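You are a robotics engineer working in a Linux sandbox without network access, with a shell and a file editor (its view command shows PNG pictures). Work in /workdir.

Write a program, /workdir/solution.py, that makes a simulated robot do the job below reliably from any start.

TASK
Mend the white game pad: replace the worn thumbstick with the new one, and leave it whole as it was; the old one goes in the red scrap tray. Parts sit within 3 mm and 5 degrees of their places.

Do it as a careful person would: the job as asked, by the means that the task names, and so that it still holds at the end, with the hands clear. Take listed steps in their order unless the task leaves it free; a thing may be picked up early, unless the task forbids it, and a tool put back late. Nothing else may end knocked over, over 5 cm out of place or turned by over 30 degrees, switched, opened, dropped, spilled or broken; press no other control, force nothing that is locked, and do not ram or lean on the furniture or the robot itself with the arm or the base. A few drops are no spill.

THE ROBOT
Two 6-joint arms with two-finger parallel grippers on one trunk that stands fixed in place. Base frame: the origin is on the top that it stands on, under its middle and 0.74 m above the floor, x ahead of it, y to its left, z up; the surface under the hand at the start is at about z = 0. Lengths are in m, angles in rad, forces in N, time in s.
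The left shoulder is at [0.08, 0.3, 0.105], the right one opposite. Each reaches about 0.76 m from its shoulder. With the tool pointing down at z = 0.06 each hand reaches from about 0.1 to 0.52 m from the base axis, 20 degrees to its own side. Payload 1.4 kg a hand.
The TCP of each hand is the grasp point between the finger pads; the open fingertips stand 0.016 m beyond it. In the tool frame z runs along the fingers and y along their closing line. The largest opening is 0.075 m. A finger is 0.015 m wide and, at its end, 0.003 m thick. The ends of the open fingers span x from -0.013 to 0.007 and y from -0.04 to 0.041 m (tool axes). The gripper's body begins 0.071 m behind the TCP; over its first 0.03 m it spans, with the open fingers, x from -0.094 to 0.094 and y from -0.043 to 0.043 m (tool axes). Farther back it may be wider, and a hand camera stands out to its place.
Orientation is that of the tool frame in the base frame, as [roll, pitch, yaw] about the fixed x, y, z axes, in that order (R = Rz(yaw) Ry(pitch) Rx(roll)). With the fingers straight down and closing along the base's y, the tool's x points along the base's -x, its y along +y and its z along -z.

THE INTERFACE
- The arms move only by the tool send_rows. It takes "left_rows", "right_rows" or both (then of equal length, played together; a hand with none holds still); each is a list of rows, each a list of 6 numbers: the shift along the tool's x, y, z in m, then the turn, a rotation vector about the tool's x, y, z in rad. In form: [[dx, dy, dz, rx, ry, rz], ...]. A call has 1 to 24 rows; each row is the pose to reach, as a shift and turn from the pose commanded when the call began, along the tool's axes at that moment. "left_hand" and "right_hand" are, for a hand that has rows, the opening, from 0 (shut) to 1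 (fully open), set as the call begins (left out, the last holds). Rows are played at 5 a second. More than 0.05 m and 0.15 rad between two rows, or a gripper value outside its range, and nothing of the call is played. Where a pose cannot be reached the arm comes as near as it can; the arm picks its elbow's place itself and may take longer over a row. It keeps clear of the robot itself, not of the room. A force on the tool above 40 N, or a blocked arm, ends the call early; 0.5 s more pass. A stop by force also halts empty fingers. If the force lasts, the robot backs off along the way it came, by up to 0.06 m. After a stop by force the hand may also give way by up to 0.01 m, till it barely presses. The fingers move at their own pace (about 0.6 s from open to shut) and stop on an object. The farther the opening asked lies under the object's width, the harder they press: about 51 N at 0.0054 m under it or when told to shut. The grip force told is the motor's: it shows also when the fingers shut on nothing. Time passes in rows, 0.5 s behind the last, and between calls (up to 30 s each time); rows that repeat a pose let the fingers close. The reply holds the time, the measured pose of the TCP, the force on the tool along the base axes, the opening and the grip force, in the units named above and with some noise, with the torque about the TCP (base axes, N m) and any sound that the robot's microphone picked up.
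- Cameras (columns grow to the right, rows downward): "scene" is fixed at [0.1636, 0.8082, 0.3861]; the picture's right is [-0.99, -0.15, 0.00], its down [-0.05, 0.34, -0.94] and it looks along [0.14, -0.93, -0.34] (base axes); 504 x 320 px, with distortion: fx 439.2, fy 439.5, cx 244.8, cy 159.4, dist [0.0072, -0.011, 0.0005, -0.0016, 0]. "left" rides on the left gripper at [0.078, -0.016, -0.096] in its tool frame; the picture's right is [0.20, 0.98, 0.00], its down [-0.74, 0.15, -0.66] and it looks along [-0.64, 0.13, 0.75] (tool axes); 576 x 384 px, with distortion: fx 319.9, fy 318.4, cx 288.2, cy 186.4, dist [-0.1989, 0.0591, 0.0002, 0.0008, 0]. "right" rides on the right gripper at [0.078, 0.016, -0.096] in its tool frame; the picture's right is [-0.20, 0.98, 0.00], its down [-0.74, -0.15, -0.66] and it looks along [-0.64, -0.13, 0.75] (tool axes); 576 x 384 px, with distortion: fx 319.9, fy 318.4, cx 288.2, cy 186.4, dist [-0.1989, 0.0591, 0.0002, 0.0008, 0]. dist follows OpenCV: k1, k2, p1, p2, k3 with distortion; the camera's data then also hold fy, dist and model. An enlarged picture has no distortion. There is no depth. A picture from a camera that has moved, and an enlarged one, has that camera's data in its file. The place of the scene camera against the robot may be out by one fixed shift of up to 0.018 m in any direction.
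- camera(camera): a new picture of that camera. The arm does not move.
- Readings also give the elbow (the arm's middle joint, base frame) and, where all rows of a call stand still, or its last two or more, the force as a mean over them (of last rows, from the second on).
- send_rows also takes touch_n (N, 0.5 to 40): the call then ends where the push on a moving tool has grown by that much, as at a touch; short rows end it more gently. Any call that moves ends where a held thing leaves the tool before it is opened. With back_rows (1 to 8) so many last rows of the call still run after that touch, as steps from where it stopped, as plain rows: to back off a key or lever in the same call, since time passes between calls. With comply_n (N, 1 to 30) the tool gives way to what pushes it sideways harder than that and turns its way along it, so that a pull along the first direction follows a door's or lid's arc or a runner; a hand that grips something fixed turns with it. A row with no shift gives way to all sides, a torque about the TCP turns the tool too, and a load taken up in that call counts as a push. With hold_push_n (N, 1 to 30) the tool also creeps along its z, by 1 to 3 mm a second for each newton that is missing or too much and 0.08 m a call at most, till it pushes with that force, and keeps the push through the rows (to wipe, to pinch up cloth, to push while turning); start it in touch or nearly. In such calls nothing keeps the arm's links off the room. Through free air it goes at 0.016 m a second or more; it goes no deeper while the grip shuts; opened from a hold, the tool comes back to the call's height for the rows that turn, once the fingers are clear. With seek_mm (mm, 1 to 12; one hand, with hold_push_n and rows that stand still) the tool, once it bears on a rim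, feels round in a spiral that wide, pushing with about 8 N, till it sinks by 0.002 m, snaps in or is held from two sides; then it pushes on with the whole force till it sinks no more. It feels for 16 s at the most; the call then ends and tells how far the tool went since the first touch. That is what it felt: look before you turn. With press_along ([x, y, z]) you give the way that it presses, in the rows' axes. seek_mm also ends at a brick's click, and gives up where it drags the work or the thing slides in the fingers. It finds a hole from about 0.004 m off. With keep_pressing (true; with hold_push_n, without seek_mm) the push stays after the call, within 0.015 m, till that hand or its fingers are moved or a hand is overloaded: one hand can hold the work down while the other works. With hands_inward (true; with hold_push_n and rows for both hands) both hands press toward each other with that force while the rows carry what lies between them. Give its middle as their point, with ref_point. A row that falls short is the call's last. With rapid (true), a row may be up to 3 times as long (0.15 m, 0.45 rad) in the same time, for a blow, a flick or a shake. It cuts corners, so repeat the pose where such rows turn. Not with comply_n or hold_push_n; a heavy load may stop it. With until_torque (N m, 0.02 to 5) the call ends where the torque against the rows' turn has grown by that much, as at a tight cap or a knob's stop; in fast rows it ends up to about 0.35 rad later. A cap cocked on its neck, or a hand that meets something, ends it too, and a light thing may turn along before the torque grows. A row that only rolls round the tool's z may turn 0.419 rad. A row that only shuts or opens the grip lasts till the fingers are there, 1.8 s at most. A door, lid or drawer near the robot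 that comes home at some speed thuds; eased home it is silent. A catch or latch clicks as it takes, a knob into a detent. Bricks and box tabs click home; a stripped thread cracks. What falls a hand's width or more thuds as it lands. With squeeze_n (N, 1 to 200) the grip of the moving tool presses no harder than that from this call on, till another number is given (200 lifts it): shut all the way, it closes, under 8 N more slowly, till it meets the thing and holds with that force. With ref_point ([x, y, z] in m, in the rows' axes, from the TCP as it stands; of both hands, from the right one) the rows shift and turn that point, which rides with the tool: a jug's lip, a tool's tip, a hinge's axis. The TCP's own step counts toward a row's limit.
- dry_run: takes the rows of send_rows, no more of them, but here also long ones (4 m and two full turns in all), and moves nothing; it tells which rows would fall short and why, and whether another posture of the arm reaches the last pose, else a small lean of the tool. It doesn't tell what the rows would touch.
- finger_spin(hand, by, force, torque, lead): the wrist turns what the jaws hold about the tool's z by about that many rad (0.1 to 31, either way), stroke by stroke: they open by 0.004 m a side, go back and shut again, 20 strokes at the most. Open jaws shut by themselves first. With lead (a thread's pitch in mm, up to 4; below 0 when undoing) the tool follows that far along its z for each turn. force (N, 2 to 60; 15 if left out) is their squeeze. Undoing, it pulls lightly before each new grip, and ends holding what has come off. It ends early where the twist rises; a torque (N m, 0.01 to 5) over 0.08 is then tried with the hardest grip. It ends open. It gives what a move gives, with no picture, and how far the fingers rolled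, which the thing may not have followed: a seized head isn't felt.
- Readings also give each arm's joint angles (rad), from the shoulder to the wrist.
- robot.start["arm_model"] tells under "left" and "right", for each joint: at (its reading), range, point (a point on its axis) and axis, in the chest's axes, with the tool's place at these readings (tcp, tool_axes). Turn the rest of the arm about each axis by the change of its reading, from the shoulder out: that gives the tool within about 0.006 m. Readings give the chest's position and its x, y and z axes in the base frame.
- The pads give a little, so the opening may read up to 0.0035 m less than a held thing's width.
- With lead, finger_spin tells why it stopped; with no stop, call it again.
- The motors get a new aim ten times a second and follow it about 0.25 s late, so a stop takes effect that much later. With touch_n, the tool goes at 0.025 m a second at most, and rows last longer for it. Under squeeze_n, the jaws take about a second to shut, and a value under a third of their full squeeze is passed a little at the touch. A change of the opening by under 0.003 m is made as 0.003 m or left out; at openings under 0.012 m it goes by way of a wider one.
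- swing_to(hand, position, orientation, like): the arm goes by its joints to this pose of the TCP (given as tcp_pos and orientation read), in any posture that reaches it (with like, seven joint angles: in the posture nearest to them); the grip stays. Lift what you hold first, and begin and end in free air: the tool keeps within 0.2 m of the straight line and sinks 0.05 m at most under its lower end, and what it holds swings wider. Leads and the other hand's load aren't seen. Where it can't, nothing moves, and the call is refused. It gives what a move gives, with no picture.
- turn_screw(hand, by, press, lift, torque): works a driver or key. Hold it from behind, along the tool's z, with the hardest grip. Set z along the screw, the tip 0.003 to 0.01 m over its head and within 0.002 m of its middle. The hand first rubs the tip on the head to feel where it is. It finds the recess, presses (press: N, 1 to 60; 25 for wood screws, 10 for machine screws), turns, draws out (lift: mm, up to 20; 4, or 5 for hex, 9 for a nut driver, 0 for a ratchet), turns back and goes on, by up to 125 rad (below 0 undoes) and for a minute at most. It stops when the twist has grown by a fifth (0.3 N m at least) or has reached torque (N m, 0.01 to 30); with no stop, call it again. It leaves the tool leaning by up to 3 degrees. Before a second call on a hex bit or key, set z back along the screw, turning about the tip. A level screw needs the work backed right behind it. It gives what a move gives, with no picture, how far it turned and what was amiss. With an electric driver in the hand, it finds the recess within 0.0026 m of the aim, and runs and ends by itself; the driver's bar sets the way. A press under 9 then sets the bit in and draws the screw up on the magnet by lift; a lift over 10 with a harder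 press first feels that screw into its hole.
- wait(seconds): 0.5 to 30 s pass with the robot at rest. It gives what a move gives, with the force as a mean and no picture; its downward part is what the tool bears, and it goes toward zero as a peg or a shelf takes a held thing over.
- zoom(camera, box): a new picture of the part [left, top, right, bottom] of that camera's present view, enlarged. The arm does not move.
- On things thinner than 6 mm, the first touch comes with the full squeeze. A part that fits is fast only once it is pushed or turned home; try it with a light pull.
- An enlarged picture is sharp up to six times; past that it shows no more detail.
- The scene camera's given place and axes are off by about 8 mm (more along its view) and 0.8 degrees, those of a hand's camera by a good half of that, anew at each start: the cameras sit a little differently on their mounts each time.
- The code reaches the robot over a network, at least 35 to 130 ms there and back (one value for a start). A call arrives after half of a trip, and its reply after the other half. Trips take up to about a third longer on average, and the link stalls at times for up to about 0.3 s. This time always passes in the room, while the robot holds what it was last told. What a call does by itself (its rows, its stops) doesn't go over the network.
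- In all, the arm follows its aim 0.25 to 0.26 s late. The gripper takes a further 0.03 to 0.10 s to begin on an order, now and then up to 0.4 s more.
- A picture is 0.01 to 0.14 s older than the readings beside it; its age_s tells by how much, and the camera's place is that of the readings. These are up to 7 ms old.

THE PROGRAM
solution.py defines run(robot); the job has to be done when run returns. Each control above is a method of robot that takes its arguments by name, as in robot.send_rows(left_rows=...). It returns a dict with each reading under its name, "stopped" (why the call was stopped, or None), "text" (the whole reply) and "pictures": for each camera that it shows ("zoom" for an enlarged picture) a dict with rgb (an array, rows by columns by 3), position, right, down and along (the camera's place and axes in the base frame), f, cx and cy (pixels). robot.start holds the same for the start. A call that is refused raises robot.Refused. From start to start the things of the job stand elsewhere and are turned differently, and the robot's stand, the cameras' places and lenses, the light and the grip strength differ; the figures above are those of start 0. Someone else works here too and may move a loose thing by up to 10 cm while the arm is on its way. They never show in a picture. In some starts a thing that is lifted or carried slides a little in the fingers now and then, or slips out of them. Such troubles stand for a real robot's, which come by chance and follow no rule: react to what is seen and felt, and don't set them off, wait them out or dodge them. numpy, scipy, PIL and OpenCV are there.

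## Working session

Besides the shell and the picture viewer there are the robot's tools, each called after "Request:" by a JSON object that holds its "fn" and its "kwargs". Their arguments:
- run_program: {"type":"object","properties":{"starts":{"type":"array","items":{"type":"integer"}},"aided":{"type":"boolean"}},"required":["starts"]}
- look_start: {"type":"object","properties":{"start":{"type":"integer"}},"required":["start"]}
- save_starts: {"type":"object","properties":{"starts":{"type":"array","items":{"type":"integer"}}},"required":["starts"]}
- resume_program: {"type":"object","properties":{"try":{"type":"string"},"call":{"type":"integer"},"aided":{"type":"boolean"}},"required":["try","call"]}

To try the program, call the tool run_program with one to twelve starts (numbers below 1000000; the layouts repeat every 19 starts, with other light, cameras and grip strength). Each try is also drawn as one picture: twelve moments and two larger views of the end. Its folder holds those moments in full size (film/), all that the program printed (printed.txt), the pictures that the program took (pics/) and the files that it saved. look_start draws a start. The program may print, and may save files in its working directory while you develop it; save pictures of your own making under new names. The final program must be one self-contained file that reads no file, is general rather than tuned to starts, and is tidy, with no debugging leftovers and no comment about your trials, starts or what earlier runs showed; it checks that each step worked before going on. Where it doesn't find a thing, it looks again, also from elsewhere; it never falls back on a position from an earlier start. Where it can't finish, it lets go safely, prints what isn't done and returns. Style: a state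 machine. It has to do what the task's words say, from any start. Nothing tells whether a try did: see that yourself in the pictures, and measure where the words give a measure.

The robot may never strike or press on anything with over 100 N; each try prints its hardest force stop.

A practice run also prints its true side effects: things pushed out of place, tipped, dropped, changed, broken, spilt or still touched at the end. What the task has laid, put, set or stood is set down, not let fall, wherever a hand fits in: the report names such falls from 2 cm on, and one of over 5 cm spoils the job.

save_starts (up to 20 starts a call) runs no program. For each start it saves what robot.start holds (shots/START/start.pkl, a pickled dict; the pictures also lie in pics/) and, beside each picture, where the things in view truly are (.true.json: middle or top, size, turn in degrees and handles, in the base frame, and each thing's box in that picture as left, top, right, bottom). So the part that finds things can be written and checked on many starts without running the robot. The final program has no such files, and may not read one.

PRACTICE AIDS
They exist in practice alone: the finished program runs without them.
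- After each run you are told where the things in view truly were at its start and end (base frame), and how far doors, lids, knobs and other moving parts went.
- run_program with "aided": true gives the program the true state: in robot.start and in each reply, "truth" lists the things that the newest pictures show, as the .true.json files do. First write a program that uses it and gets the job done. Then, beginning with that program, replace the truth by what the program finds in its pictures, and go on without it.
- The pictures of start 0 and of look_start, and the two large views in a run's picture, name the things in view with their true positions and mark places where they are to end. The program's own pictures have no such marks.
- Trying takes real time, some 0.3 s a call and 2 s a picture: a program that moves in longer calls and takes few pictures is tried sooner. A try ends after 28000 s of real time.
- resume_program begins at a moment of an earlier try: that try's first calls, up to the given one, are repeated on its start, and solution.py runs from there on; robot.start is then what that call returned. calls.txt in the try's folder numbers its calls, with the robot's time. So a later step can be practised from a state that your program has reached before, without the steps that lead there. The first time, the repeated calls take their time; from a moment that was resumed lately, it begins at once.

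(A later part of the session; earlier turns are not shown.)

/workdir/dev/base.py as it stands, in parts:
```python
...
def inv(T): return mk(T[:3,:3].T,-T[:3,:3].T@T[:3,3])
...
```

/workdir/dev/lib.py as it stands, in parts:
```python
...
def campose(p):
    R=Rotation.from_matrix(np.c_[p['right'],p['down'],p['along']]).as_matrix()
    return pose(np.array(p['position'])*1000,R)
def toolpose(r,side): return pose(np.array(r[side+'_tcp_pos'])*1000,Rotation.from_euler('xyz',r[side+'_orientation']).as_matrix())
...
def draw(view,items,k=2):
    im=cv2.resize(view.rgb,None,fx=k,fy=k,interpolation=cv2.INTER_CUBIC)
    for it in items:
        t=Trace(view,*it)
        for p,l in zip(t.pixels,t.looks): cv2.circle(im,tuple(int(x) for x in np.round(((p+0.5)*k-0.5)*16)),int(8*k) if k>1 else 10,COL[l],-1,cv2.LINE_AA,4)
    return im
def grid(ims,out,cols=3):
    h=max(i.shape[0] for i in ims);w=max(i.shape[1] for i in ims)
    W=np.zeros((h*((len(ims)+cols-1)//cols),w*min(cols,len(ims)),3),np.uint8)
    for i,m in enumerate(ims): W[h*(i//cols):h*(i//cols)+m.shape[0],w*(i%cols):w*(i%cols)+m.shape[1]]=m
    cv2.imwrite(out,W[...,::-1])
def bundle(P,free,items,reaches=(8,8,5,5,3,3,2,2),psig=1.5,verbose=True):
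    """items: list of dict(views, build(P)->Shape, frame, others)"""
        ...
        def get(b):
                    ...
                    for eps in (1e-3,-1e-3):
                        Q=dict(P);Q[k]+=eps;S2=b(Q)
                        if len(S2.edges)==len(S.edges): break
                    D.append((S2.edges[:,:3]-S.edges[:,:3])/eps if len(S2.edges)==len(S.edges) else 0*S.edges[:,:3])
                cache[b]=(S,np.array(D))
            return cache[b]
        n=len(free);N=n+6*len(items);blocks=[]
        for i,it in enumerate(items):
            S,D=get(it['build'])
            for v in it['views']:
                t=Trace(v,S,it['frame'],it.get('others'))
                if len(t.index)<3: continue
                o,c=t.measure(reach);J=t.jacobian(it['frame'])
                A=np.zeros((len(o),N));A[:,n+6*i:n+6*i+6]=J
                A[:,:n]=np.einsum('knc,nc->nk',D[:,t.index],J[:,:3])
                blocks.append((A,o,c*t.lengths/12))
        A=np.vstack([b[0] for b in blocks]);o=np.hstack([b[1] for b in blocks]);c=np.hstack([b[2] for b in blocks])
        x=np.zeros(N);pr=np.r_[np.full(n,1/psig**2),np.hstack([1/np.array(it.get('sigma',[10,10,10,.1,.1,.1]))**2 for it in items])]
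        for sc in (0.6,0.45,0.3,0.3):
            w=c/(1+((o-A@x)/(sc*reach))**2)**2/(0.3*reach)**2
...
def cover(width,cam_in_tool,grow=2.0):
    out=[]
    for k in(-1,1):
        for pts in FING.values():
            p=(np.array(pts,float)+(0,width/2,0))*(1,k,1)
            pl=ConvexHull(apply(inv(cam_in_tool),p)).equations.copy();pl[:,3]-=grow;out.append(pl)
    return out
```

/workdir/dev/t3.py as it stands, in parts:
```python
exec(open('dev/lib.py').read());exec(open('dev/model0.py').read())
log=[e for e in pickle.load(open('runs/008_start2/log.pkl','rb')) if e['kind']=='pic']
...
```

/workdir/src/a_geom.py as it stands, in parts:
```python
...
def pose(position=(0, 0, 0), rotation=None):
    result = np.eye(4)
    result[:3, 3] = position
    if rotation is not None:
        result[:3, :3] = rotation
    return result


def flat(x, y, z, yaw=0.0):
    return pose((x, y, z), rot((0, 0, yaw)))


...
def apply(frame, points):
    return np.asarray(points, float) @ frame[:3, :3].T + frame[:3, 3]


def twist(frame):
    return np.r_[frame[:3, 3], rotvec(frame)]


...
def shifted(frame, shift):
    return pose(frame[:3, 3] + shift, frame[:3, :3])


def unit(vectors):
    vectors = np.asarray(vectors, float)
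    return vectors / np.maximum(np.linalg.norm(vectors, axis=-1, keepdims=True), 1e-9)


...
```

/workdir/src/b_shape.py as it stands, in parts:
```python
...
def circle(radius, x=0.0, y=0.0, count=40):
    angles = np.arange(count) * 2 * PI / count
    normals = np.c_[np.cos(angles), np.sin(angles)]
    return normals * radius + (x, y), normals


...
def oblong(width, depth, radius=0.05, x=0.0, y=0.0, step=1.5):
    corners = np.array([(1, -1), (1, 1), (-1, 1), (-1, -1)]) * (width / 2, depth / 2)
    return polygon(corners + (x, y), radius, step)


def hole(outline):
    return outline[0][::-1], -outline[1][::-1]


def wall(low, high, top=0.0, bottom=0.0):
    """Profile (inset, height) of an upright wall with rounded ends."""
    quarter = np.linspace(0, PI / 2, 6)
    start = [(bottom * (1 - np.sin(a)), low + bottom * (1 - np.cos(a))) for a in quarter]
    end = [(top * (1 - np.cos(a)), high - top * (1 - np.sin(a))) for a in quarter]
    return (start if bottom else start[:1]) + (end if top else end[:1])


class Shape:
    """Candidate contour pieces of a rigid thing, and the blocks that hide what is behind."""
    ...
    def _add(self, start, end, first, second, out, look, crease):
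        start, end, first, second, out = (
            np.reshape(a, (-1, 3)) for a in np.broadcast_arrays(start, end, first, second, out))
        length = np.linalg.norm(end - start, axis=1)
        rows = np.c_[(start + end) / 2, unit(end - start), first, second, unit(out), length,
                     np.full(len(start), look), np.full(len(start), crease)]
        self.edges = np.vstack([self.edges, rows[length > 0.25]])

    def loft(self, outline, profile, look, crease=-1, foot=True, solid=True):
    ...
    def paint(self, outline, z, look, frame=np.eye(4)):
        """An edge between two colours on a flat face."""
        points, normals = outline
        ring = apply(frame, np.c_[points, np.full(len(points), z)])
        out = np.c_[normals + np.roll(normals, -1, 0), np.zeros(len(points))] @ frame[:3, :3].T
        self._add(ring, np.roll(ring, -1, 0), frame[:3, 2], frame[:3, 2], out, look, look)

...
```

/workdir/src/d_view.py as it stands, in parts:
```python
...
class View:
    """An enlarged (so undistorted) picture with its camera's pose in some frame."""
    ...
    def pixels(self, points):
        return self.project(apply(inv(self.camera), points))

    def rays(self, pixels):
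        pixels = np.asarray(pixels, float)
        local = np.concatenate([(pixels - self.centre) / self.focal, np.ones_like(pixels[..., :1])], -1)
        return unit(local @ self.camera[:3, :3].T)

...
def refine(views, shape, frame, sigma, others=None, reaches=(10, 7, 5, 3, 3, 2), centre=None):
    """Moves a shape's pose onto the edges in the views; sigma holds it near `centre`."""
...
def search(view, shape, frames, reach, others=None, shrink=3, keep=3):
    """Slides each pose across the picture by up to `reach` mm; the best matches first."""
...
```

View /workdir/dev/m.png

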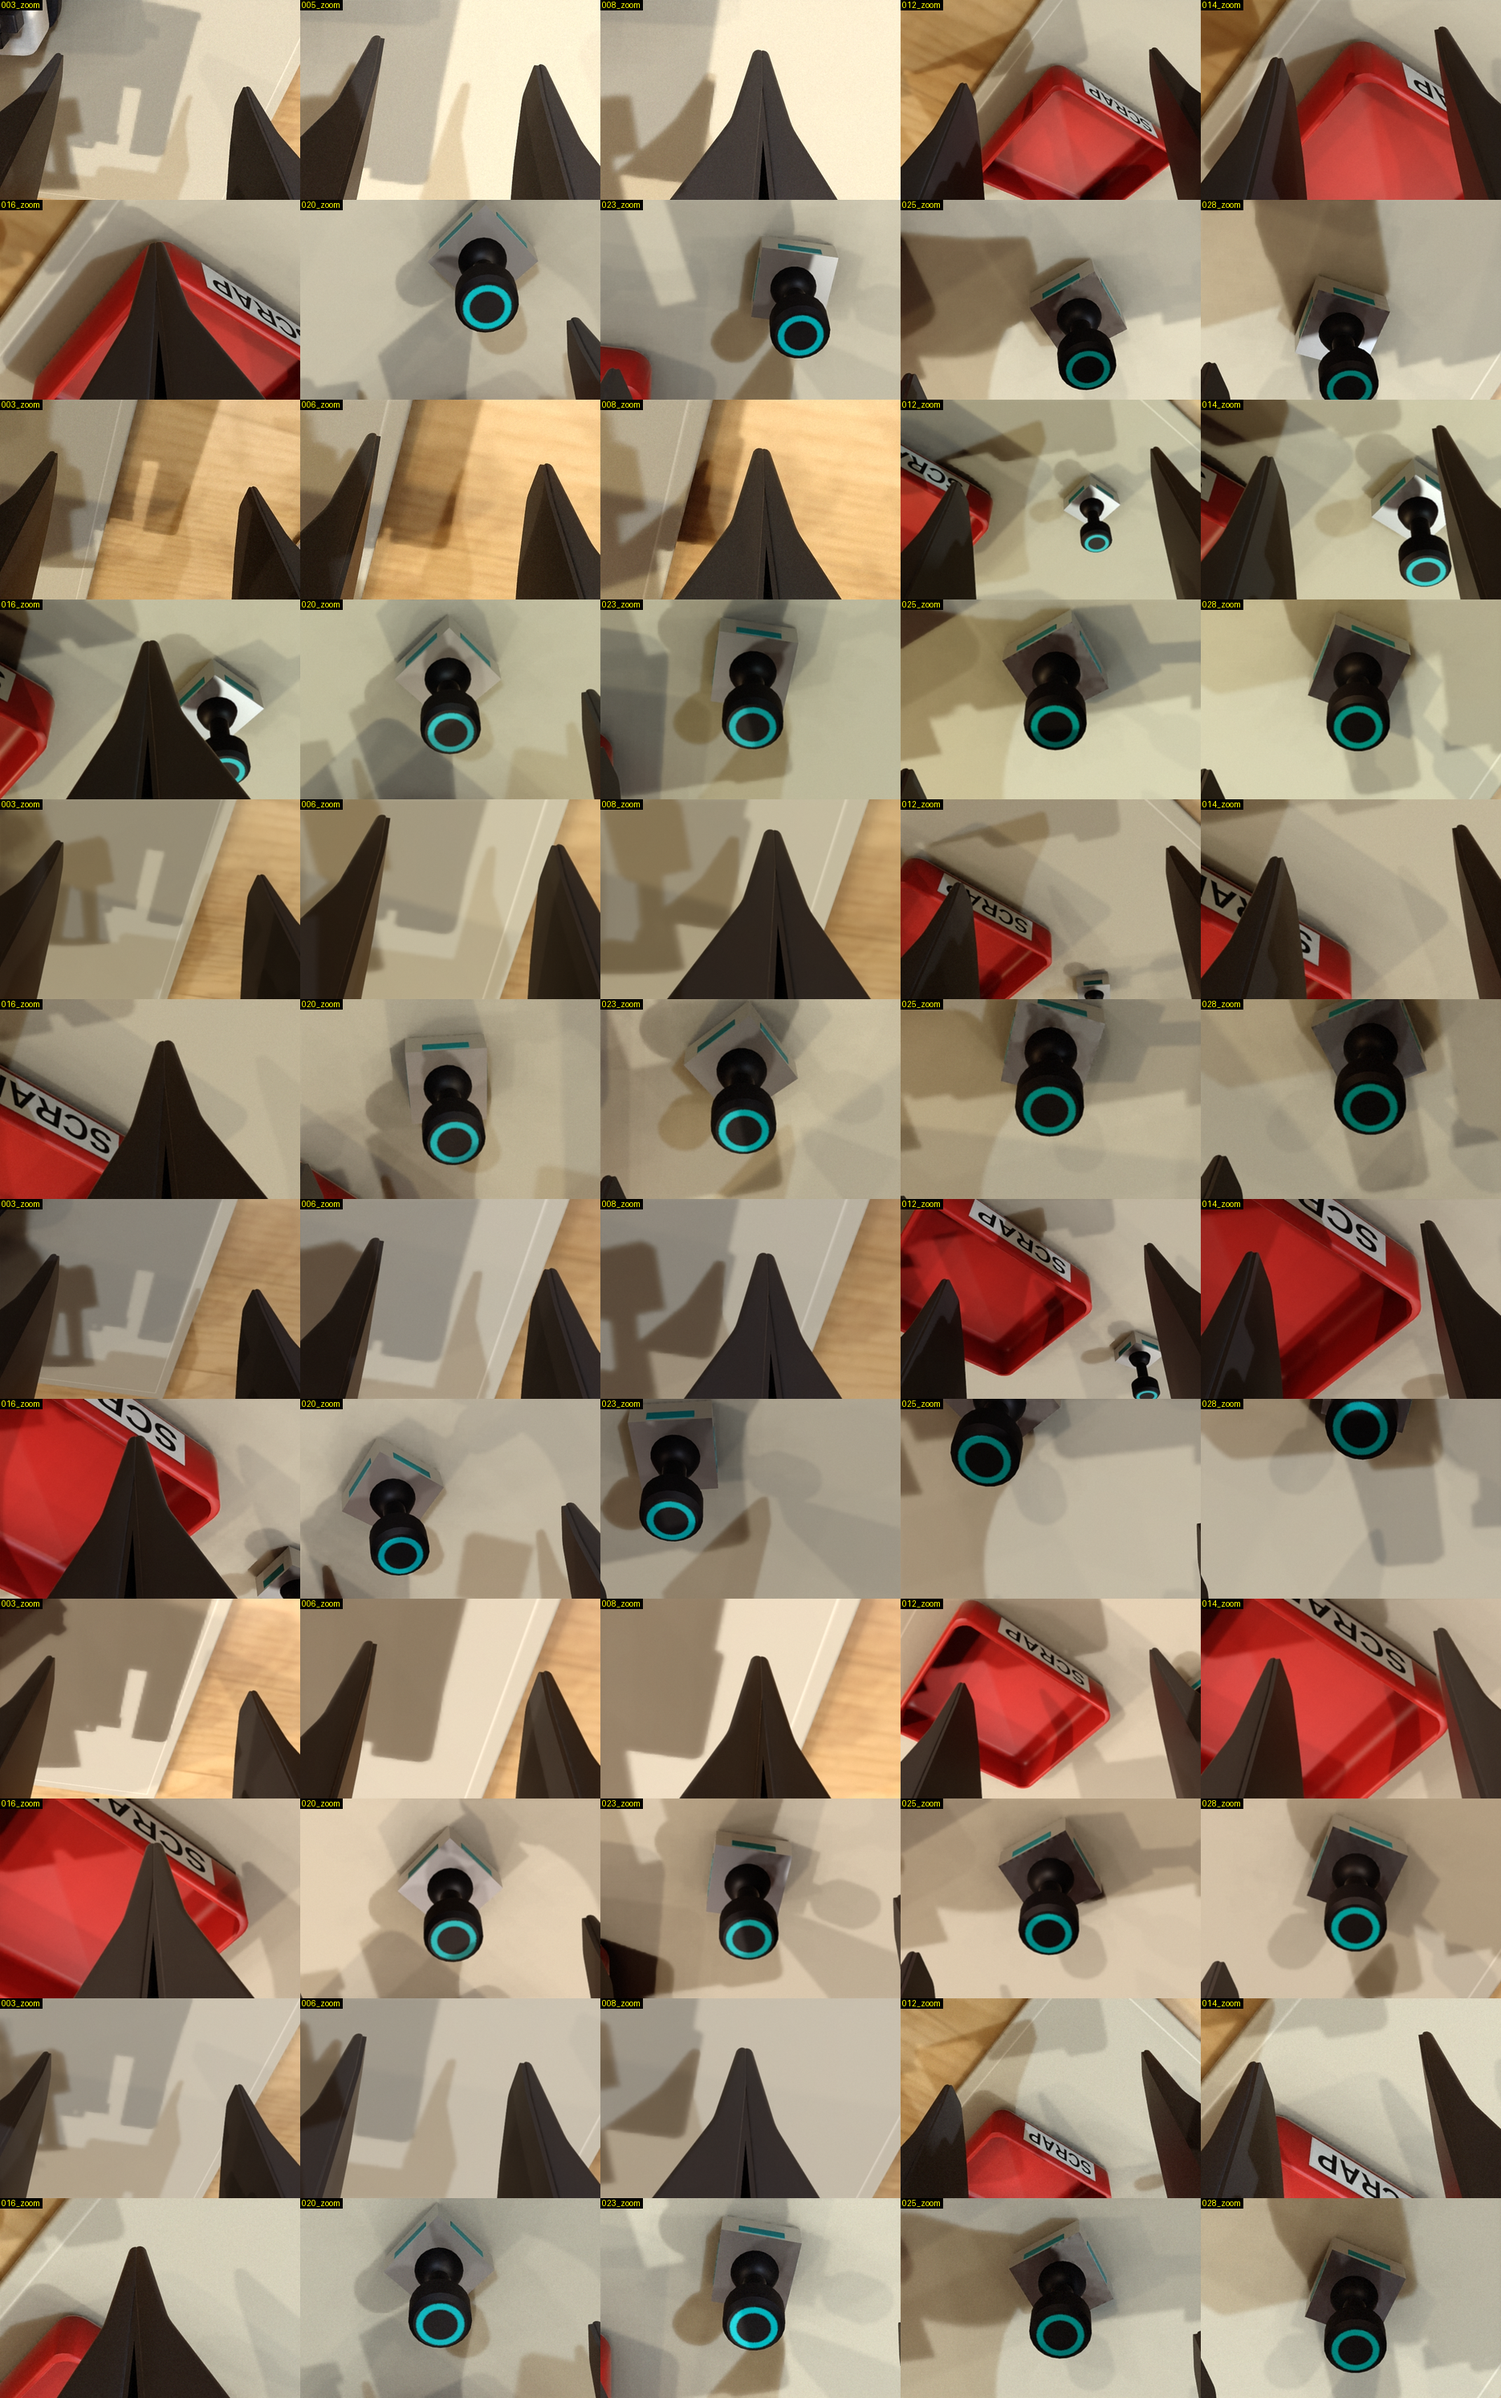

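```bash
cd /workdir; python3 - <<'EOF'
s=open('dev/lib.py').read()
s=s.replace("""            S,D=get(it['build'])
            for v in it['views']:
""","""            for v in it['views']:
                S,D=get(getattr(v,'build',None) or it['build'])
""")
open('dev/lib.py','w').write(s)
EOF
cat > dev/t4.py <<'EOF'
exec(open('dev/lib.py').read())
PF=dict(ax=3,ay=2.6,az=15.5,bx=7,by=6,bz=-2,cx=13,cy=15,cz=-22,tx=2.5,tz=16,ty=0.5,fx=-7,fz=16,fy=0,gx=-17,gz=-10,gy=0,nx=2.5,nz=15,mx=7,mz=-2,ny=0)
def fingers(P,w):
    s=Shape()
    def line(a,b,n1,n2,out,k,t0=0.,t1=1.,n=10):
        a,b=np.array(a,float),np.array(b,float)
        L=(np.linspace(a+(b-a)*t0,a+(b-a)*t1,n+1)+(0,w/2,0))*(1,k,1)
        m=np.array((1,k,1))
        s._add(L[:-1],L[1:],unit(n1)*m,unit(n2)*m,np.array(out)*m,DARK,-1)
    g=lambda *k:[P[x] for x in k]
    for k in(-1,1):
        A,B,C=g('ax','ay','az'),g('bx','by','bz'),g('cx','cy','cz')
        line(A,B,(1,0,0),(-1,0,0),(0,1,0),k,0.08,0.85,12)
        line(B,C,(1,0,0),(-1,0,0),(0,1,0),k,0.15,0.9,12)
        line([P['tx'],0.6,P['tz']],[P['tx'],1.9,P['tz']],(1,0,0),(-1,0,0),(0,0,1),k,n=3)
        if w>30:
            line([P['tx']-1,P['fy'],P['tz']],g('fx','fy','fz'),(0,-1,0),(0,0,1),(0,-1,0.2),k,0.15,0.85,8)
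            line(g('fx','fy','fz'),g('gx','gy','gz'),(0,-1,0),(-1,0,0),(0,-1,0),k,0.1,0.95,12)
    return s
items=[]
for f in sorted(glob.glob('runs/009_*/log.pkl')):
    log=[e for e in pickle.load(open(f,'rb')) if e['kind']=='pic']
    for es in (log[:3],log[3:6]):
        vs=[]
        for e in es:
            side=e['side'];w=e['r'][side+'_grip_width']*1000
            v=View(e['pic'],inv(toolpose(e['r'],side))@campose(e['pic']));v.build=(lambda w:(lambda P:fingers(P,w)))(w);v.w=w;vs.append(v)
        fr=search(vs[2],fingers(PF,0),[np.eye(4)],12)[0]
        items.append(dict(views=vs,frame=fr,sigma=[3,3,3,.004,.004,.004]))
        #print(side,[v.w for v in vs],twist(vs[0].camera),twist(fr))
free=['ax','ay','az','bx','by','cx','cy','fx','fy','gx','gy']
P=bundle(PF,free,items,reaches=(30,30,20,20,12,12,8,8,5,5,3,3,2,2),psig=2)
def recenter(P):
    m=np.mean([it['frame'][:3,3] for it in items],0);print('mean shift',m)
for it in items: print(twist(it['frame'])*[1,1,1,57.3,57.3,57.3])
recenter(P);print(twist(items[0]['views'][0].camera),twist(items[1]['views'][0].camera))
grid([draw(v,[(v.build(P),items[i]['frame'])],1) for i in (0,3) for v in items[i]['views']],'dev/m.png',3)
pickle.dump(P,open('dev/PF.pkl','wb'))
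EOF
python3 dev/t4.py
```

```text
ax=12.66(0.21) ay=2.09(0.35) az=16.68(1.97) bx=11.52(0.16) by=5.36(0.03) cx=12.65(0.19) cy=11.39(0.07) fx=-4.62(0.22) fy=-0.42(0.03) gx=-27.80(0.36) gy=0.70(0.05) medres 0.6868381778060022
[-8.393  1.702  1.214 -0.642 -0.04  -0.462]
[-4.885  6.63   5.963  0.263  0.104  0.08 ]
[-2.436 -8.649  1.884  0.145 -0.052 -0.015]
[-2.554  0.946 -4.371  0.109  0.137  0.567]
[ 0.83   2.661 -3.826 -0.534  0.126 -1.506]
[  0.716   4.985 -10.73    0.196   0.432   0.517]
[-3.641  1.732 -6.793 -0.161  0.015 -0.7  ]
[-0.078 -1.185 -6.053  0.52  -0.208  1.133]
[-4.228  1.089 -7.978 -0.225  0.005 -0.719]
[-0.44   0.905  7.314  0.276  0.301 -0.139]
[-7.304 -2.148 -0.653  0.259  0.027 -0.323]
[-2.826 -0.456 -4.035  0.746 -0.379  0.902]
mean shift [-2.937  0.684 -2.339]
[ 78.862 -16.128 -95.796  -0.602  -0.489   1.303] [ 78.55   17.071 -96.894  -0.516  -0.633   1.691]
```

View /workdir/dev/m.png

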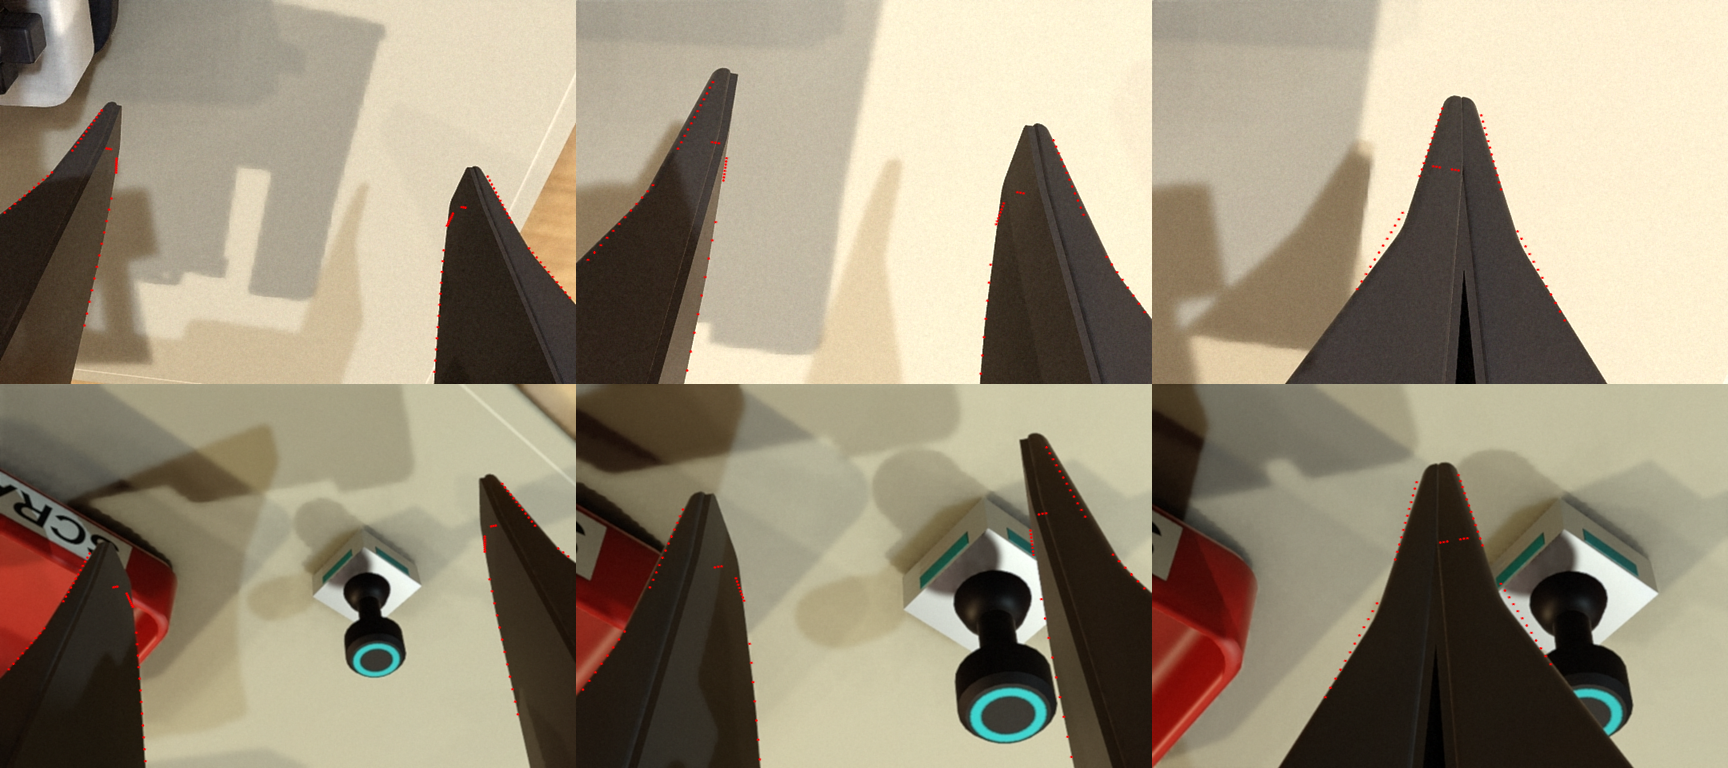

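```bash
cd /workdir; cat > dev/t5.py <<'EOF'
exec(open('dev/lib.py').read())
from scipy.optimize import least_squares
log=[e for e in pickle.load(open('runs/009_start0/log.pkl','rb')) if e['kind']=='pic'][:3]
vs=[View(e['pic'],inv(toolpose(e['r'],'left'))@campose(e['pic'])) for e in log];ws=[e['r']['left_grip_width']*1000 for e in log]
obs={'apex':[(0,-1,113,103),(0,1,477,167),(1,-1,147,68),(1,1,463,124),(2,-1,302,96),(2,1,316,97)],
'kink':[(0,-1,52,173),(0,1,528,246),(1,-1,76,190),(1,1,538,258),(2,-1,250,233),(2,1,368,244)],
'far':[(0,1,450,206),(1,1,427,188)]}
def res(x):
    r=[]
    for j,(k,os_) in enumerate(obs.items()):
        for i,s,u,v in os_:
            X=(x[3*j:3*j+3]+(0,ws[i]/2,0))*(1,s,1)+(0,x[9],0)
            r+=list(vs[i].pixels(rot([x[10],0,x[11]])@X)-(u,v))
    return np.r_[r,x[7]*10]
o=least_squares(res,np.zeros(12));print(o.x,np.abs(o.fun).max(),ws)
# apex in all start pictures
A=[]
for i in range(19):
    s=pickle.load(open(f'shots/{i}/start.pkl','rb'))
    print(i,twist(inv(toolpose(s,'left'))@campose(s['pictures']['left']))[:3],twist(inv(toolpose(s,'right'))@campose(s['pictures']['right']))[:3]) if i<4 else 0
for f in sorted(glob.glob('runs/009_*/log.pkl')):
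    log=[e for e in pickle.load(open(f,'rb')) if e['kind']=='pic']
    print([np.round(twist(inv(toolpose(e['r'],e['side']))@campose(e['pic']))*[1,1,1,57,57,57],1).tolist() for e in log[:3]])
EOF
python3 dev/t5.py
```

```text
[ 4.494  1.024 18.426  3.005  6.657 -5.41  -7.682  0.001 19.53   1.89   0.012  0.005] 11.82741207183247 [74.89999999999999, 38.1, 0.0]
0 [ 79.336 -15.995 -95.743] [ 78.94   16.683 -96.645]
1 [ 77.757 -15.823 -95.939] [ 77.332  16.389 -96.815]
2 [ 78.46  -16.621 -96.104] [ 78.45   15.804 -97.062]
3 [ 77.993 -16.562 -96.01 ] [ 78.018  15.141 -97.149]
[[78.9, -16.1, -95.8, -34.3, -27.8, 74.3], [78.8, -16.3, -95.9, -34.3, -27.8, 74.3], [78.8, -16.0, -95.9, -34.2, -27.9, 74.3]]
[[77.7, -15.7, -96.0, -34.2, -27.8, 74.5], [77.7, -15.8, -95.9, -34.2, -27.8, 74.4], [77.7, -15.9, -95.9, -34.2, -27.7, 74.4]]
[[78.4, -15.3, -95.8, -34.2, -27.8, 74.3], [78.5, -15.4, -95.9, -34.3, -27.8, 74.3], [78.3, -15.4, -95.9, -34.3, -27.8, 74.3]]
[[77.7, -16.3, -96.1, -34.1, -27.8, 74.3], [77.8, -16.3, -96.1, -34.2, -27.8, 74.3], [77.8, -16.3, -96.0, -34.2, -27.8, 74.3]]
[[77.8, -15.7, -96.0, -34.2, -27.8, 74.3], [77.7, -15.7, -96.0, -34.2, -27.8, 74.3], [77.7, -15.7, -96.0, -34.1, -27.8, 74.3]]
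[[78.7, -16.7, -96.2, -34.1, -27.8, 74.2], [78.8, -16.6, -96.2, -34.2, -27.9, 74.2], [78.7, -16.5, -95.8, -34.2, -27.9, 74.2]]
```

```bash
cd /workdir; cat >> dev/t5.py <<'EOF'
print(o.fun[:-1].reshape(-1,2).round(1).tolist())
for k,os_ in obs.items():
    for i,s,u,v in os_:
        r=vs[i].rays(np.array([u,v],float));c=vs[i].camera[:3,3];z={'apex':16,'kink':-7,'far':16}[k]
        print(k,i,s,ws[i],c+r*(z-c[2])/r[2])
print([(v.focal,v.centre) for v in vs])
EOF
python3 dev/t5.py | tail -16
```

```text
[[-2.7, -0.3], [-0.4, -1.7], [2.9, 1.5], [-0.3, -1.1], [-0.9, -0.4], [1.0, 1.3], [-2.5, 5.1], [1.5, 5.4], [0.4, 4.2], [-4.0, 5.8], [1.5, -11.8], [2.0, -4.6], [0.4, -1.8], [-0.2, 1.1]]
apex 0 -1 74.89999999999999 [  5.999 -35.907  16.   ]
apex 0 1 74.89999999999999 [ 5.816 38.978 16.   ]
apex 1 -1 38.1 [  6.151 -18.709  16.   ]
apex 1 1 38.1 [ 5.98  20.948 16.   ]
apex 2 -1 0.0 [ 6.035  0.432 16.   ]
apex 2 1 0.0 [ 6.242  2.141 16.   ]
kink 0 -1 74.89999999999999 [  5.295 -41.387  -7.   ]
kink 0 1 74.89999999999999 [ 5.803 43.736 -7.   ]
kink 1 -1 38.1 [  4.764 -23.711  -7.   ]
kink 1 1 38.1 [ 5.404 26.873 -7.   ]
kink 2 -1 0.0 [ 2.635 -4.735 -7.   ]
kink 2 1 0.0 [ 3.696  8.115 -7.   ]
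far 0 1 74.89999999999999 [-5.367 37.256 16.   ]
far 1 1 38.1 [-4.767 19.435 16.   ]
[(664.0, array([290.1, 221.1])), (1089.1, array([291.3, 237.7])), (1090.1, array([291.3, 238. ]))]
```

```bash
cd /workdir; python3 - <<'EOF'
s=open('dev/t4.py').read()
s=s.replace("PF=dict(ax=3,ay=2.6,az=15.5,bx=7,by=6,bz=-2,cx=13,cy=15,cz=-22,tx=2.5,tz=16,ty=0.5,fx=-7,fz=16,fy=0,gx=-17,gz=-10,gy=0,nx=2.5,nz=15,mx=7,mz=-2,ny=0)",
"PF=dict(ax=5.6,ay=2.2,az=14.5,bx=7,by=5,bz=0,cx=13,cy=15,cz=-22,tx=5.5,tz=16,ty=0.5,fx=-6,fz=16,fy=0,gx=-22,gz=-10,gy=0,nx=2.5,nz=15,mx=7,mz=-2,ny=0,uy=0)")
s=s.replace("        line(B,C,(1,0,0),(-1,0,0),(0,1,0),k,0.15,0.9,12)\n","")
s=s.replace("line([P['tx'],0.6,P['tz']],[P['tx'],1.9,P['tz']],(1,0,0),(-1,0,0),(0,0,1),k,n=3)","line([P['tx'],0.3,P['tz']],[P['tx'],1.4,P['tz']],(1,0,0),(-1,0,0),(0,0,1),k,n=4)")
s=s.replace("line([P['tx']-1,P['fy'],P['tz']]","line([P['tx']-1,P['uy'],P['tz']]")
s=s.replace("free=['ax','ay','az','bx','by','cx','cy','fx','fy','gx','gy']","free=['ax','ay','bx','by','fx','fy','uy','gx','gy']")
s=s.replace("fr=search(vs[2],fingers(PF,0),[np.eye(4)],12)[0]","fr=search(vs[1],fingers(PF,vs[1].w),[pose((0,0,z)) for z in(-6,-3,0,3,6)],12,shrink=2)[0]")
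s=s.replace("reaches=(30,30,20,20,12,12,8,8,5,5,3,3,2,2)","reaches=(16,16,12,12,8,8,8,5,5,5,3,3,2,2)")
s=s.replace("for i in (0,3) for v in items[i]['views']],'dev/m.png',3)","[:260] for i in (0,3) for v in items[i]['views']],'dev/m.png',3)")
open('dev/t4.py','w').write(s)
EOF
python3 dev/t4.py
```

```text
ax=7.12(0.08) ay=2.03(0.04) bx=7.34(0.09) by=4.49(0.04) fx=-5.57(0.13) fy=0.04(0.02) uy=0.15(0.03) gx=-25.67(0.28) gy=-0.05(0.04) medres 0.3207628829045544
[-4.055  2.06   6.786 -0.466  0.     0.274]
[-2.061  2.546  6.176  0.439  0.052 -0.716]
[ 0.845  1.502  0.915 -0.313  0.095  0.49 ]
[ 1.794  0.909  1.577  0.488 -0.053  0.363]
[ 5.328  2.965  1.889 -0.389 -0.081 -0.662]
[ 4.931  4.68  -5.117  0.236 -0.202 -0.127]
[ 0.771  2.002 -1.376 -0.328 -0.04   0.102]
[ 4.301 -1.228 -0.006  0.782 -0.257  0.916]
[ 0.311  1.353 -2.824 -0.266  0.124 -0.042]
[-1.507  1.005  4.788  0.067  0.019 -0.377]
[-2.934 -1.87   4.694  0.626  0.141  0.417]
[ 1.551 -0.758  1.349  0.562 -0.105  0.176]
mean shift [0.773 1.264 1.571]
[ 78.862 -16.128 -95.796  -0.602  -0.489   1.303] [ 78.55   17.071 -96.894  -0.516  -0.633   1.691]
```

View /workdir/dev/m.png

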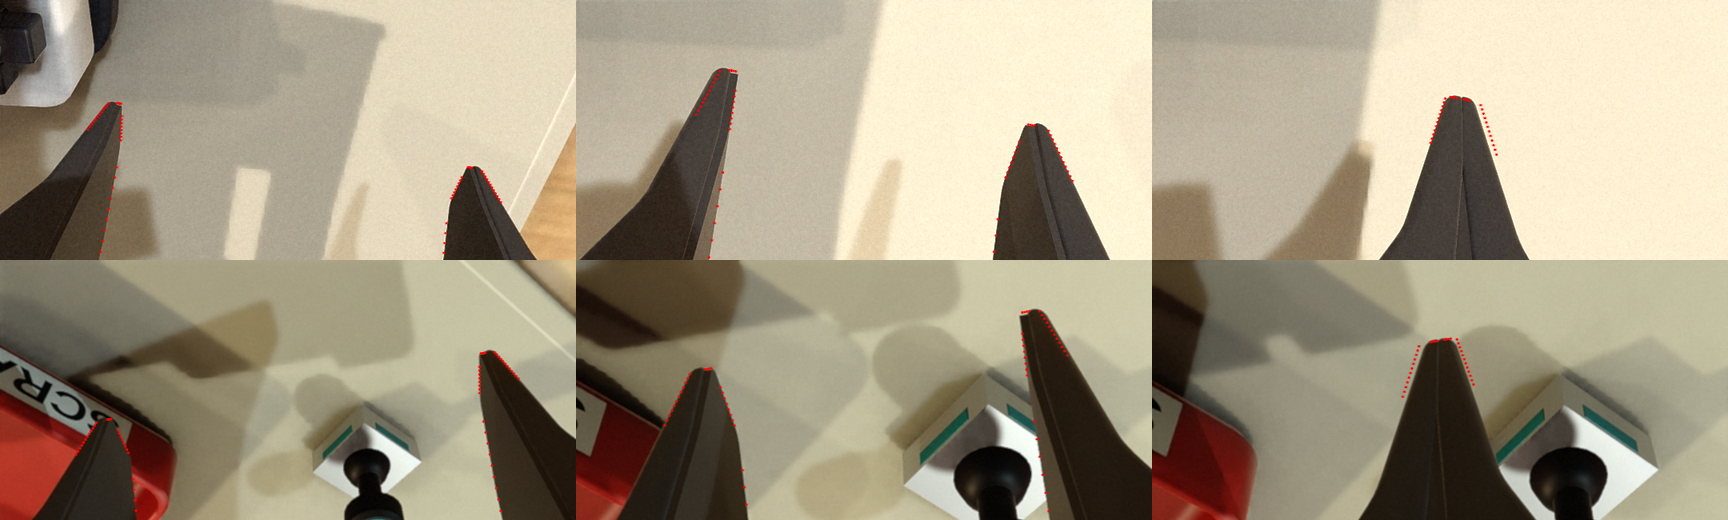

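```bash
cd /workdir; python3 - <<'EOF'
s=open('dev/t4.py').read()
s=s.replace("v=View(e['pic'],inv(toolpose(e['r'],side))@campose(e['pic']));v.build=(lambda w:(lambda P:fingers(P,w)))(w);v.w=w;vs.append(v)",
"key=f'w{len(items)}_{len(vs)}';PF[key]=0;v=View(e['pic'],inv(toolpose(es[0]['r'],side))@campose(es[0]['pic']));v.build=(lambda w,key:(lambda P:fingers(P,(w if w<70 else 75)+P[key])))(w,key);v.w=w;vs.append(v)")
s=s.replace("'gx','gy']\n","'gx','gy']+[k for k in PF if k[0]=='w' and k[-1]!='0']\n")
s=s.replace("for it in items: print(twist(it['frame'])*[1,1,1,57.3,57.3,57.3])","for it in items: print(twist(it['frame'])*[1,1,1,57.3,57.3,57.3],[v.w for v in it['views']])")
open('dev/t4.py','w').write(s)
EOF
python3 dev/t4.py
```

```text
ax=5.26(0.06) ay=2.74(0.19) bx=5.25(0.08) by=5.30(0.19) fx=-6.18(0.13) fy=-0.40(0.17) uy=-0.35(0.17) gx=-28.41(0.26) gy=-0.15(0.18) w0_1=0.29(0.17) w0_2=-1.35(0.36) w1_1=0.28(0.17) w1_2=-1.80(0.36) w2_1=0.39(0.17) w2_2=-1.38(0.36) w3_1=0.37(0.17) w3_2=-1.40(0.36) w4_1=0.30(0.17) w4_2=-1.40(0.36) w5_1=0.24(0.17) w5_2=-1.41(0.36) w6_1=0.36(0.17) w6_2=-1.35(0.36) w7_1=0.37(0.17) w7_2=-1.53(0.36) w8_1=0.58(0.17) w8_2=-1.38(0.36) w9_1=0.59(0.17) w9_2=-1.55(0.36) w10_1=0.41(0.17) w10_2=-1.40(0.36) w11_1=0.39(0.17) w11_2=-1.39(0.36) medres 0.12301902553465166
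[-2.625  1.863  5.136 -0.34  -0.042 -0.129] [74.89999999999999, 38.1, 0.0]
[-0.672  2.926  4.569  0.625 -0.138  0.015] [74.89999999999999, 38.1, 0.0]
[ 2.046  1.329 -0.929  0.185  0.157  0.175] [75.0, 38.0, 0.0]
[ 3.336  0.755 -0.255 -0.222  0.099  0.146] [75.0, 38.0, 0.0]
[ 6.612  2.78   0.114 -0.091 -0.069 -0.975] [75.0, 38.1, 0.0]
[ 6.21   4.941 -7.165 -0.17   0.13   0.34 ] [75.0, 38.1, 0.0]
[ 2.061  1.87  -3.036  0.083 -0.003 -0.252] [75.0, 38.0, 0.0]
[ 5.892 -1.624 -2.049 -0.158 -0.085  0.288] [75.0, 38.0, 0.0]
[ 1.344  1.245 -4.151  0.073 -0.065 -0.312] [74.89999999999999, 37.8, 0.0]
[-0.354  0.982  3.396 -0.327 -0.123 -0.326] [74.89999999999999, 37.8, 0.0]
[-1.674 -2.222  3.225  0.453  0.094 -0.279] [75.0, 38.0, 0.0]
[ 2.847 -0.682 -0.427  0.317 -0.224  0.427] [75.0, 38.0, 0.0]
mean shift [ 2.085  1.18  -0.131]
[ 78.862 -16.128 -95.796  -0.602  -0.489   1.303] [ 78.55   17.071 -96.894  -0.516  -0.633   1.691]
```

View /workdir/dev/m.png

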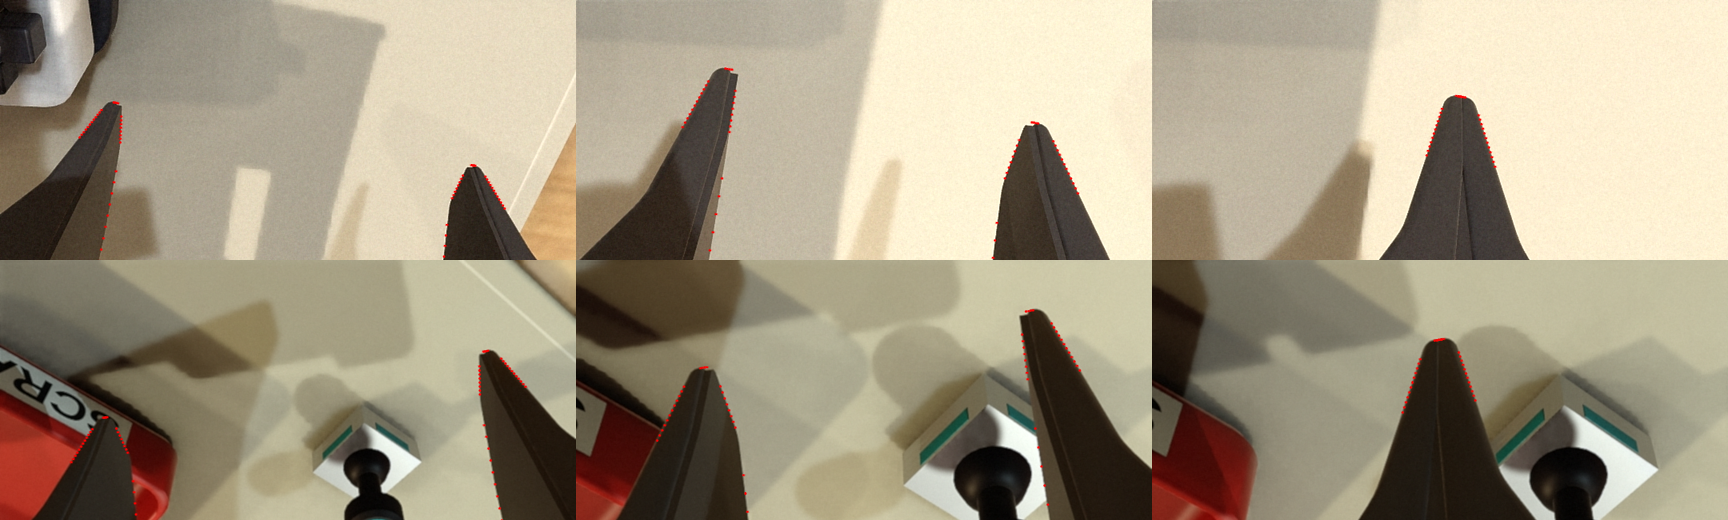

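```bash
cd /workdir; python3 - <<'EOF'
s=open('dev/t4.py').read()
s=s.replace("k[0]=='w' and k[-1]!='0'","k[0]=='w' and k[-1]=='2'").replace("ax=5.6,ay=2.2","ax=6.3,ay=2.7").replace("tx=5.5","tx=6.5").replace("fx=-6","fx=-5").replace("bx=7,by=5","bx=6.3,by=5.3").replace("gx=-22","gx=-27")
s=s.replace("[P['tx'],0.3,P['tz']],[P['tx'],1.4,P['tz']]","[P['tx'],P['ay']-1.9,P['tz']],[P['tx'],P['ay']-0.8,P['tz']]")
open('dev/t4.py','w').write(s)
EOF
python3 dev/t4.py | cut -c1-330
cat > dev/t6.py <<'EOF'
exec(open('dev/lib.py').read())
PS=dict(bw=24,bh=10,sw=14,sh=4,sz=5,so=12.1,dr=7,dz=10,dh=6,nr=3.5,cr=8.5,cz0=32,cz=41.5,cf=1.5,t0=4.45,t1=6.45,tz=41.7,cb=0.3)
def stick(P):
    s=Shape()
    s.loft(oblong(P['bw'],P['bw'],0.05,step=1),wall(0,P['bh']),ANY,crease=ANY)
    for k in range(4):
        s.paint(oblong(P['sw'],P['sh'],0.05,0,P['sz'],step=0.7),P['so'],TEAL,pose(rotation=rot((0,0,k*PI/2))@rot((PI/2,0,0))))
    a=np.linspace(0,np.arccos(3.5/7),7)
    s.loft(circle(P['dr'],count=32),[(P['dr']*(1-np.cos(t)),P['dz']+P['dh']*np.sin(t)) for t in a],DARK)
    s.loft(circle(P['nr'],count=24),wall(16,P['cz0']),DARK,foot=False)
    s.loft(circle(P['cr']),wall(P['cz0'],P['cz'],P['cf'],P['cb']),DARK,foot=False)
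    s.paint(circle(P['t1']),P['tz'],TEAL);s.paint(hole(circle(P['t0'])),P['tz'],TEAL)
    return s
items=[];S=stick(PS)
for f in sorted(glob.glob('runs/009_*/log.pkl')):
    log=[e for e in pickle.load(open(f,'rb')) if e['kind']=='pic']
    for e in log[6:]:
        tr=e['truth'];tr=tr['things'] if isinstance(tr,dict) else tr
        st=[x for x in tr if x['name']=='thumbstick' and x['centre'][2]<0.03]
        if not st: continue
        st=st[0];F=flat(st['centre'][0]*1000,st['centre'][1]*1000,6,st['yaw']*DEG)
        v=View(e['pic'],campose(e['pic']),cover(75,inv(toolpose(e['r'],'right'))@campose(e['pic']),5))
        fr=search(v,S,[shifted(F,v.camera[:3,2]*d) for d in(-10,0,10)],30)[0]
        ft=refine([v],S,fr,[10,10,10,.1,.1,.1],reaches=(14,10,10,7,7,5,3,3,2))
        if ft.length>1300: items.append(dict(views=[v],build=stick,frame=ft.frame,F=F))
print(len(items))
P=bundle(PS,[k for k in PS if k not in('bw','tz')],items,reaches=(12,12,8,8,8,5,5,5,3,3,3,2,2,2))
S=stick(P)
for it in items:
    f=refine(it['views'],S,it['frame'],[10,10,10,.1,.1,.1],reaches=(3,2,2));print(round(f.score,2),twist(inv(it['F'])@f.frame)*[1,1,1,57.3,57.3,57.3],f.spread*[1,1,1,57.3,57.3,57.3])
def crop(it,k=1.5):
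    im=draw(it['views'][0],[(S,it['frame'])],k);u,v=(it['views'][0].pixels(apply(it['frame'],(0,0,22)))*k).astype(int);u=np.clip(u,190,im.shape[1]-190);v=np.clip(v,240,im.shape[0]-240)
    return im[v-240:v+240,u-190:u+190]
grid([crop(it) for it in items[::5]],'dev/m.png',5)
EOF
python3 dev/t6.py
```

```text
ax=6.25(0.07) ay=3.15(0.03) bx=6.28(0.09) by=5.69(0.04) fx=-5.28(0.12) fy=-0.05(0.02) uy=0.02(0.03) gx=-27.71(0.25) gy=0.28(0.04) w0_2=-2.10(0.07) w1_2=-2.56(0.08) w2_2=-2.14(0.06) w3_2=-2.16(0.07) w4_2=-2.15(0.07) w5_2=-2.18(0.06) w6_2=-2.11(0.06) w7_2=-2.29(0.07) w8_2=-2.17(0.06) w9_2=-2.36(0.08) w10_2=-2.17(0.07) w11_2=-2.15(
[-4.446  2.057  6.362 -0.336 -0.04  -0.106] [74.89999999999999, 38.1, 0.0]
[-2.482  2.768  5.809  0.615 -0.111  0.003] [74.89999999999999, 38.1, 0.0]
[0.355 1.485 0.144 0.157 0.182 0.173] [75.0, 38.0, 0.0]
[ 1.643  0.606  0.849 -0.212  0.122  0.145] [75.0, 38.0, 0.0]
[ 4.895  2.987  1.283 -0.087 -0.043 -0.957] [75.0, 38.1, 0.0]
[ 4.474  4.789 -5.954 -0.228 -0.025  0.326] [75.0, 38.1, 0.0]
[ 0.355  2.052 -1.955  0.061  0.002 -0.247] [75.0, 38.0, 0.0]
[ 4.225 -1.792 -0.969 -0.148 -0.045  0.287] [75.0, 38.0, 0.0]
[-0.212  1.344 -3.263 -0.177 -0.124 -0.281] [74.89999999999999, 37.8, 0.0]
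[-1.875  0.899  4.326 -0.169 -0.174 -0.212] [74.89999999999999, 37.8, 0.0]
[-3.393 -2.086  4.329  0.414  0.106 -0.275] [75.0, 38.0, 0.0]
[ 1.157 -0.855  0.647  0.338 -0.199  0.433] [75.0, 38.0, 0.0]
mean shift [0.391 1.188 0.967]
[ 78.862 -16.128 -95.796  -0.602  -0.489   1.303] [ 78.55   17.071 -96.894  -0.516  -0.633   1.691]
22
bh=10.39(0.03) sw=13.70(0.06) sh=4.35(0.03) sz=7.49(0.06) so=11.97(0.02) dr=7.45(0.01) dz=10.34(0.03) dh=1.62(1.43) nr=2.96(0.02) cr=8.44(0.01) cz0=32.27(0.07) cz=39.82(0.15) cf=0.10(0.21) t0=4.57(0.01) t1=6.37(0.01) cb=-0.02(0.05) medres 0.15721403453637917
0.69 [-12.673   2.712  -3.576   2.717   0.571   1.422] [0.042 0.046 0.165 0.06  0.061 0.185]
0.75 [-14.645   1.242  -4.046   3.219   0.869   1.543] [0.032 0.06  0.169 0.072 0.05  0.15 ]
0.7 [-17.792  -1.127  -3.464   3.26    1.977   1.708] [0.069 0.038 0.165 0.059 0.078 0.157]
0.72 [-19.076  -3.904  -1.199   2.8     3.186   1.655] [0.078 0.046 0.181 0.056 0.075 0.134]
0.71 [-1.874 -1.789 -1.317 -0.563  0.433  0.245] [0.053 0.055 0.162 0.065 0.068 0.165]
0.72 [ 0.056 -3.817 -1.186 -0.743  0.649  0.682] [0.026 0.065 0.156 0.078 0.044 0.143]
0.7 [ 2.534 -2.238 -1.285 -1.159  0.723  0.834] [0.049 0.037 0.145 0.052 0.063 0.148]
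0.74 [ 3.026  0.41  -2.01  -1.45   0.498  0.723] [0.047 0.029 0.138 0.049 0.063 0.125]
0.69 [ 3.203  1.442  5.864  2.396 -0.148  0.444] [0.065 0.028 0.149 0.05  0.077 0.175]
0.7 [ 2.367  8.296  7.177  2.063 -0.476  0.545] [0.036 0.047 0.124 0.057 0.052 0.147]
0.67 [-4.07  12.287  7.751  2.123 -0.668  0.274] [0.034 0.051 0.137 0.066 0.051 0.182]
0.69 [-10.838   9.117   7.351   2.328  -0.845   0.588] [0.042 0.026 0.112 0.041 0.057 0.132]
0.68 [12.494 14.104 -1.397  1.355 -7.199  0.21 ] [0.051 0.063 0.152 0.07  0.064 0.177]
0.67 [11.314 22.679  0.861  1.763 -6.806  0.805] [0.072 0.035 0.147 0.051 0.085 0.161]
0.65 [ 1.271  1.721 -3.241 -0.884 -0.369  0.788] [0.058 0.061 0.189 0.075 0.072 0.179]
0.65 [ 0.127  0.836 -2.549 -0.949  0.129  0.739] [0.039 0.082 0.178 0.087 0.058 0.205]
0.72 [ 0.478  0.382 -2.391 -1.271  0.259  0.933] [0.055 0.041 0.149 0.058 0.071 0.142]
0.72 [ 1.897  0.083 -1.905 -1.785  0.159  1.02 ] [0.051 0.03  0.143 0.05  0.068 0.13 ]
0.67 [-2.117 -6.781  1.892 -1.131  0.873 -0.018] [0.048 0.046 0.148 0.059 0.06  0.192]
0.78 [-0.741 -5.533  1.206 -0.768  1.655  0.049] [0.027 0.058 0.148 0.074 0.043 0.135]
0.69 [-1.734 -4.508 -0.08  -1.438  2.38   0.194] [0.05  0.038 0.147 0.053 0.063 0.143]
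0.75 [-4.048 -4.312 -0.577 -2.353  2.704 -0.033] [0.051 0.029 0.141 0.048 0.065 0.12 ]
```

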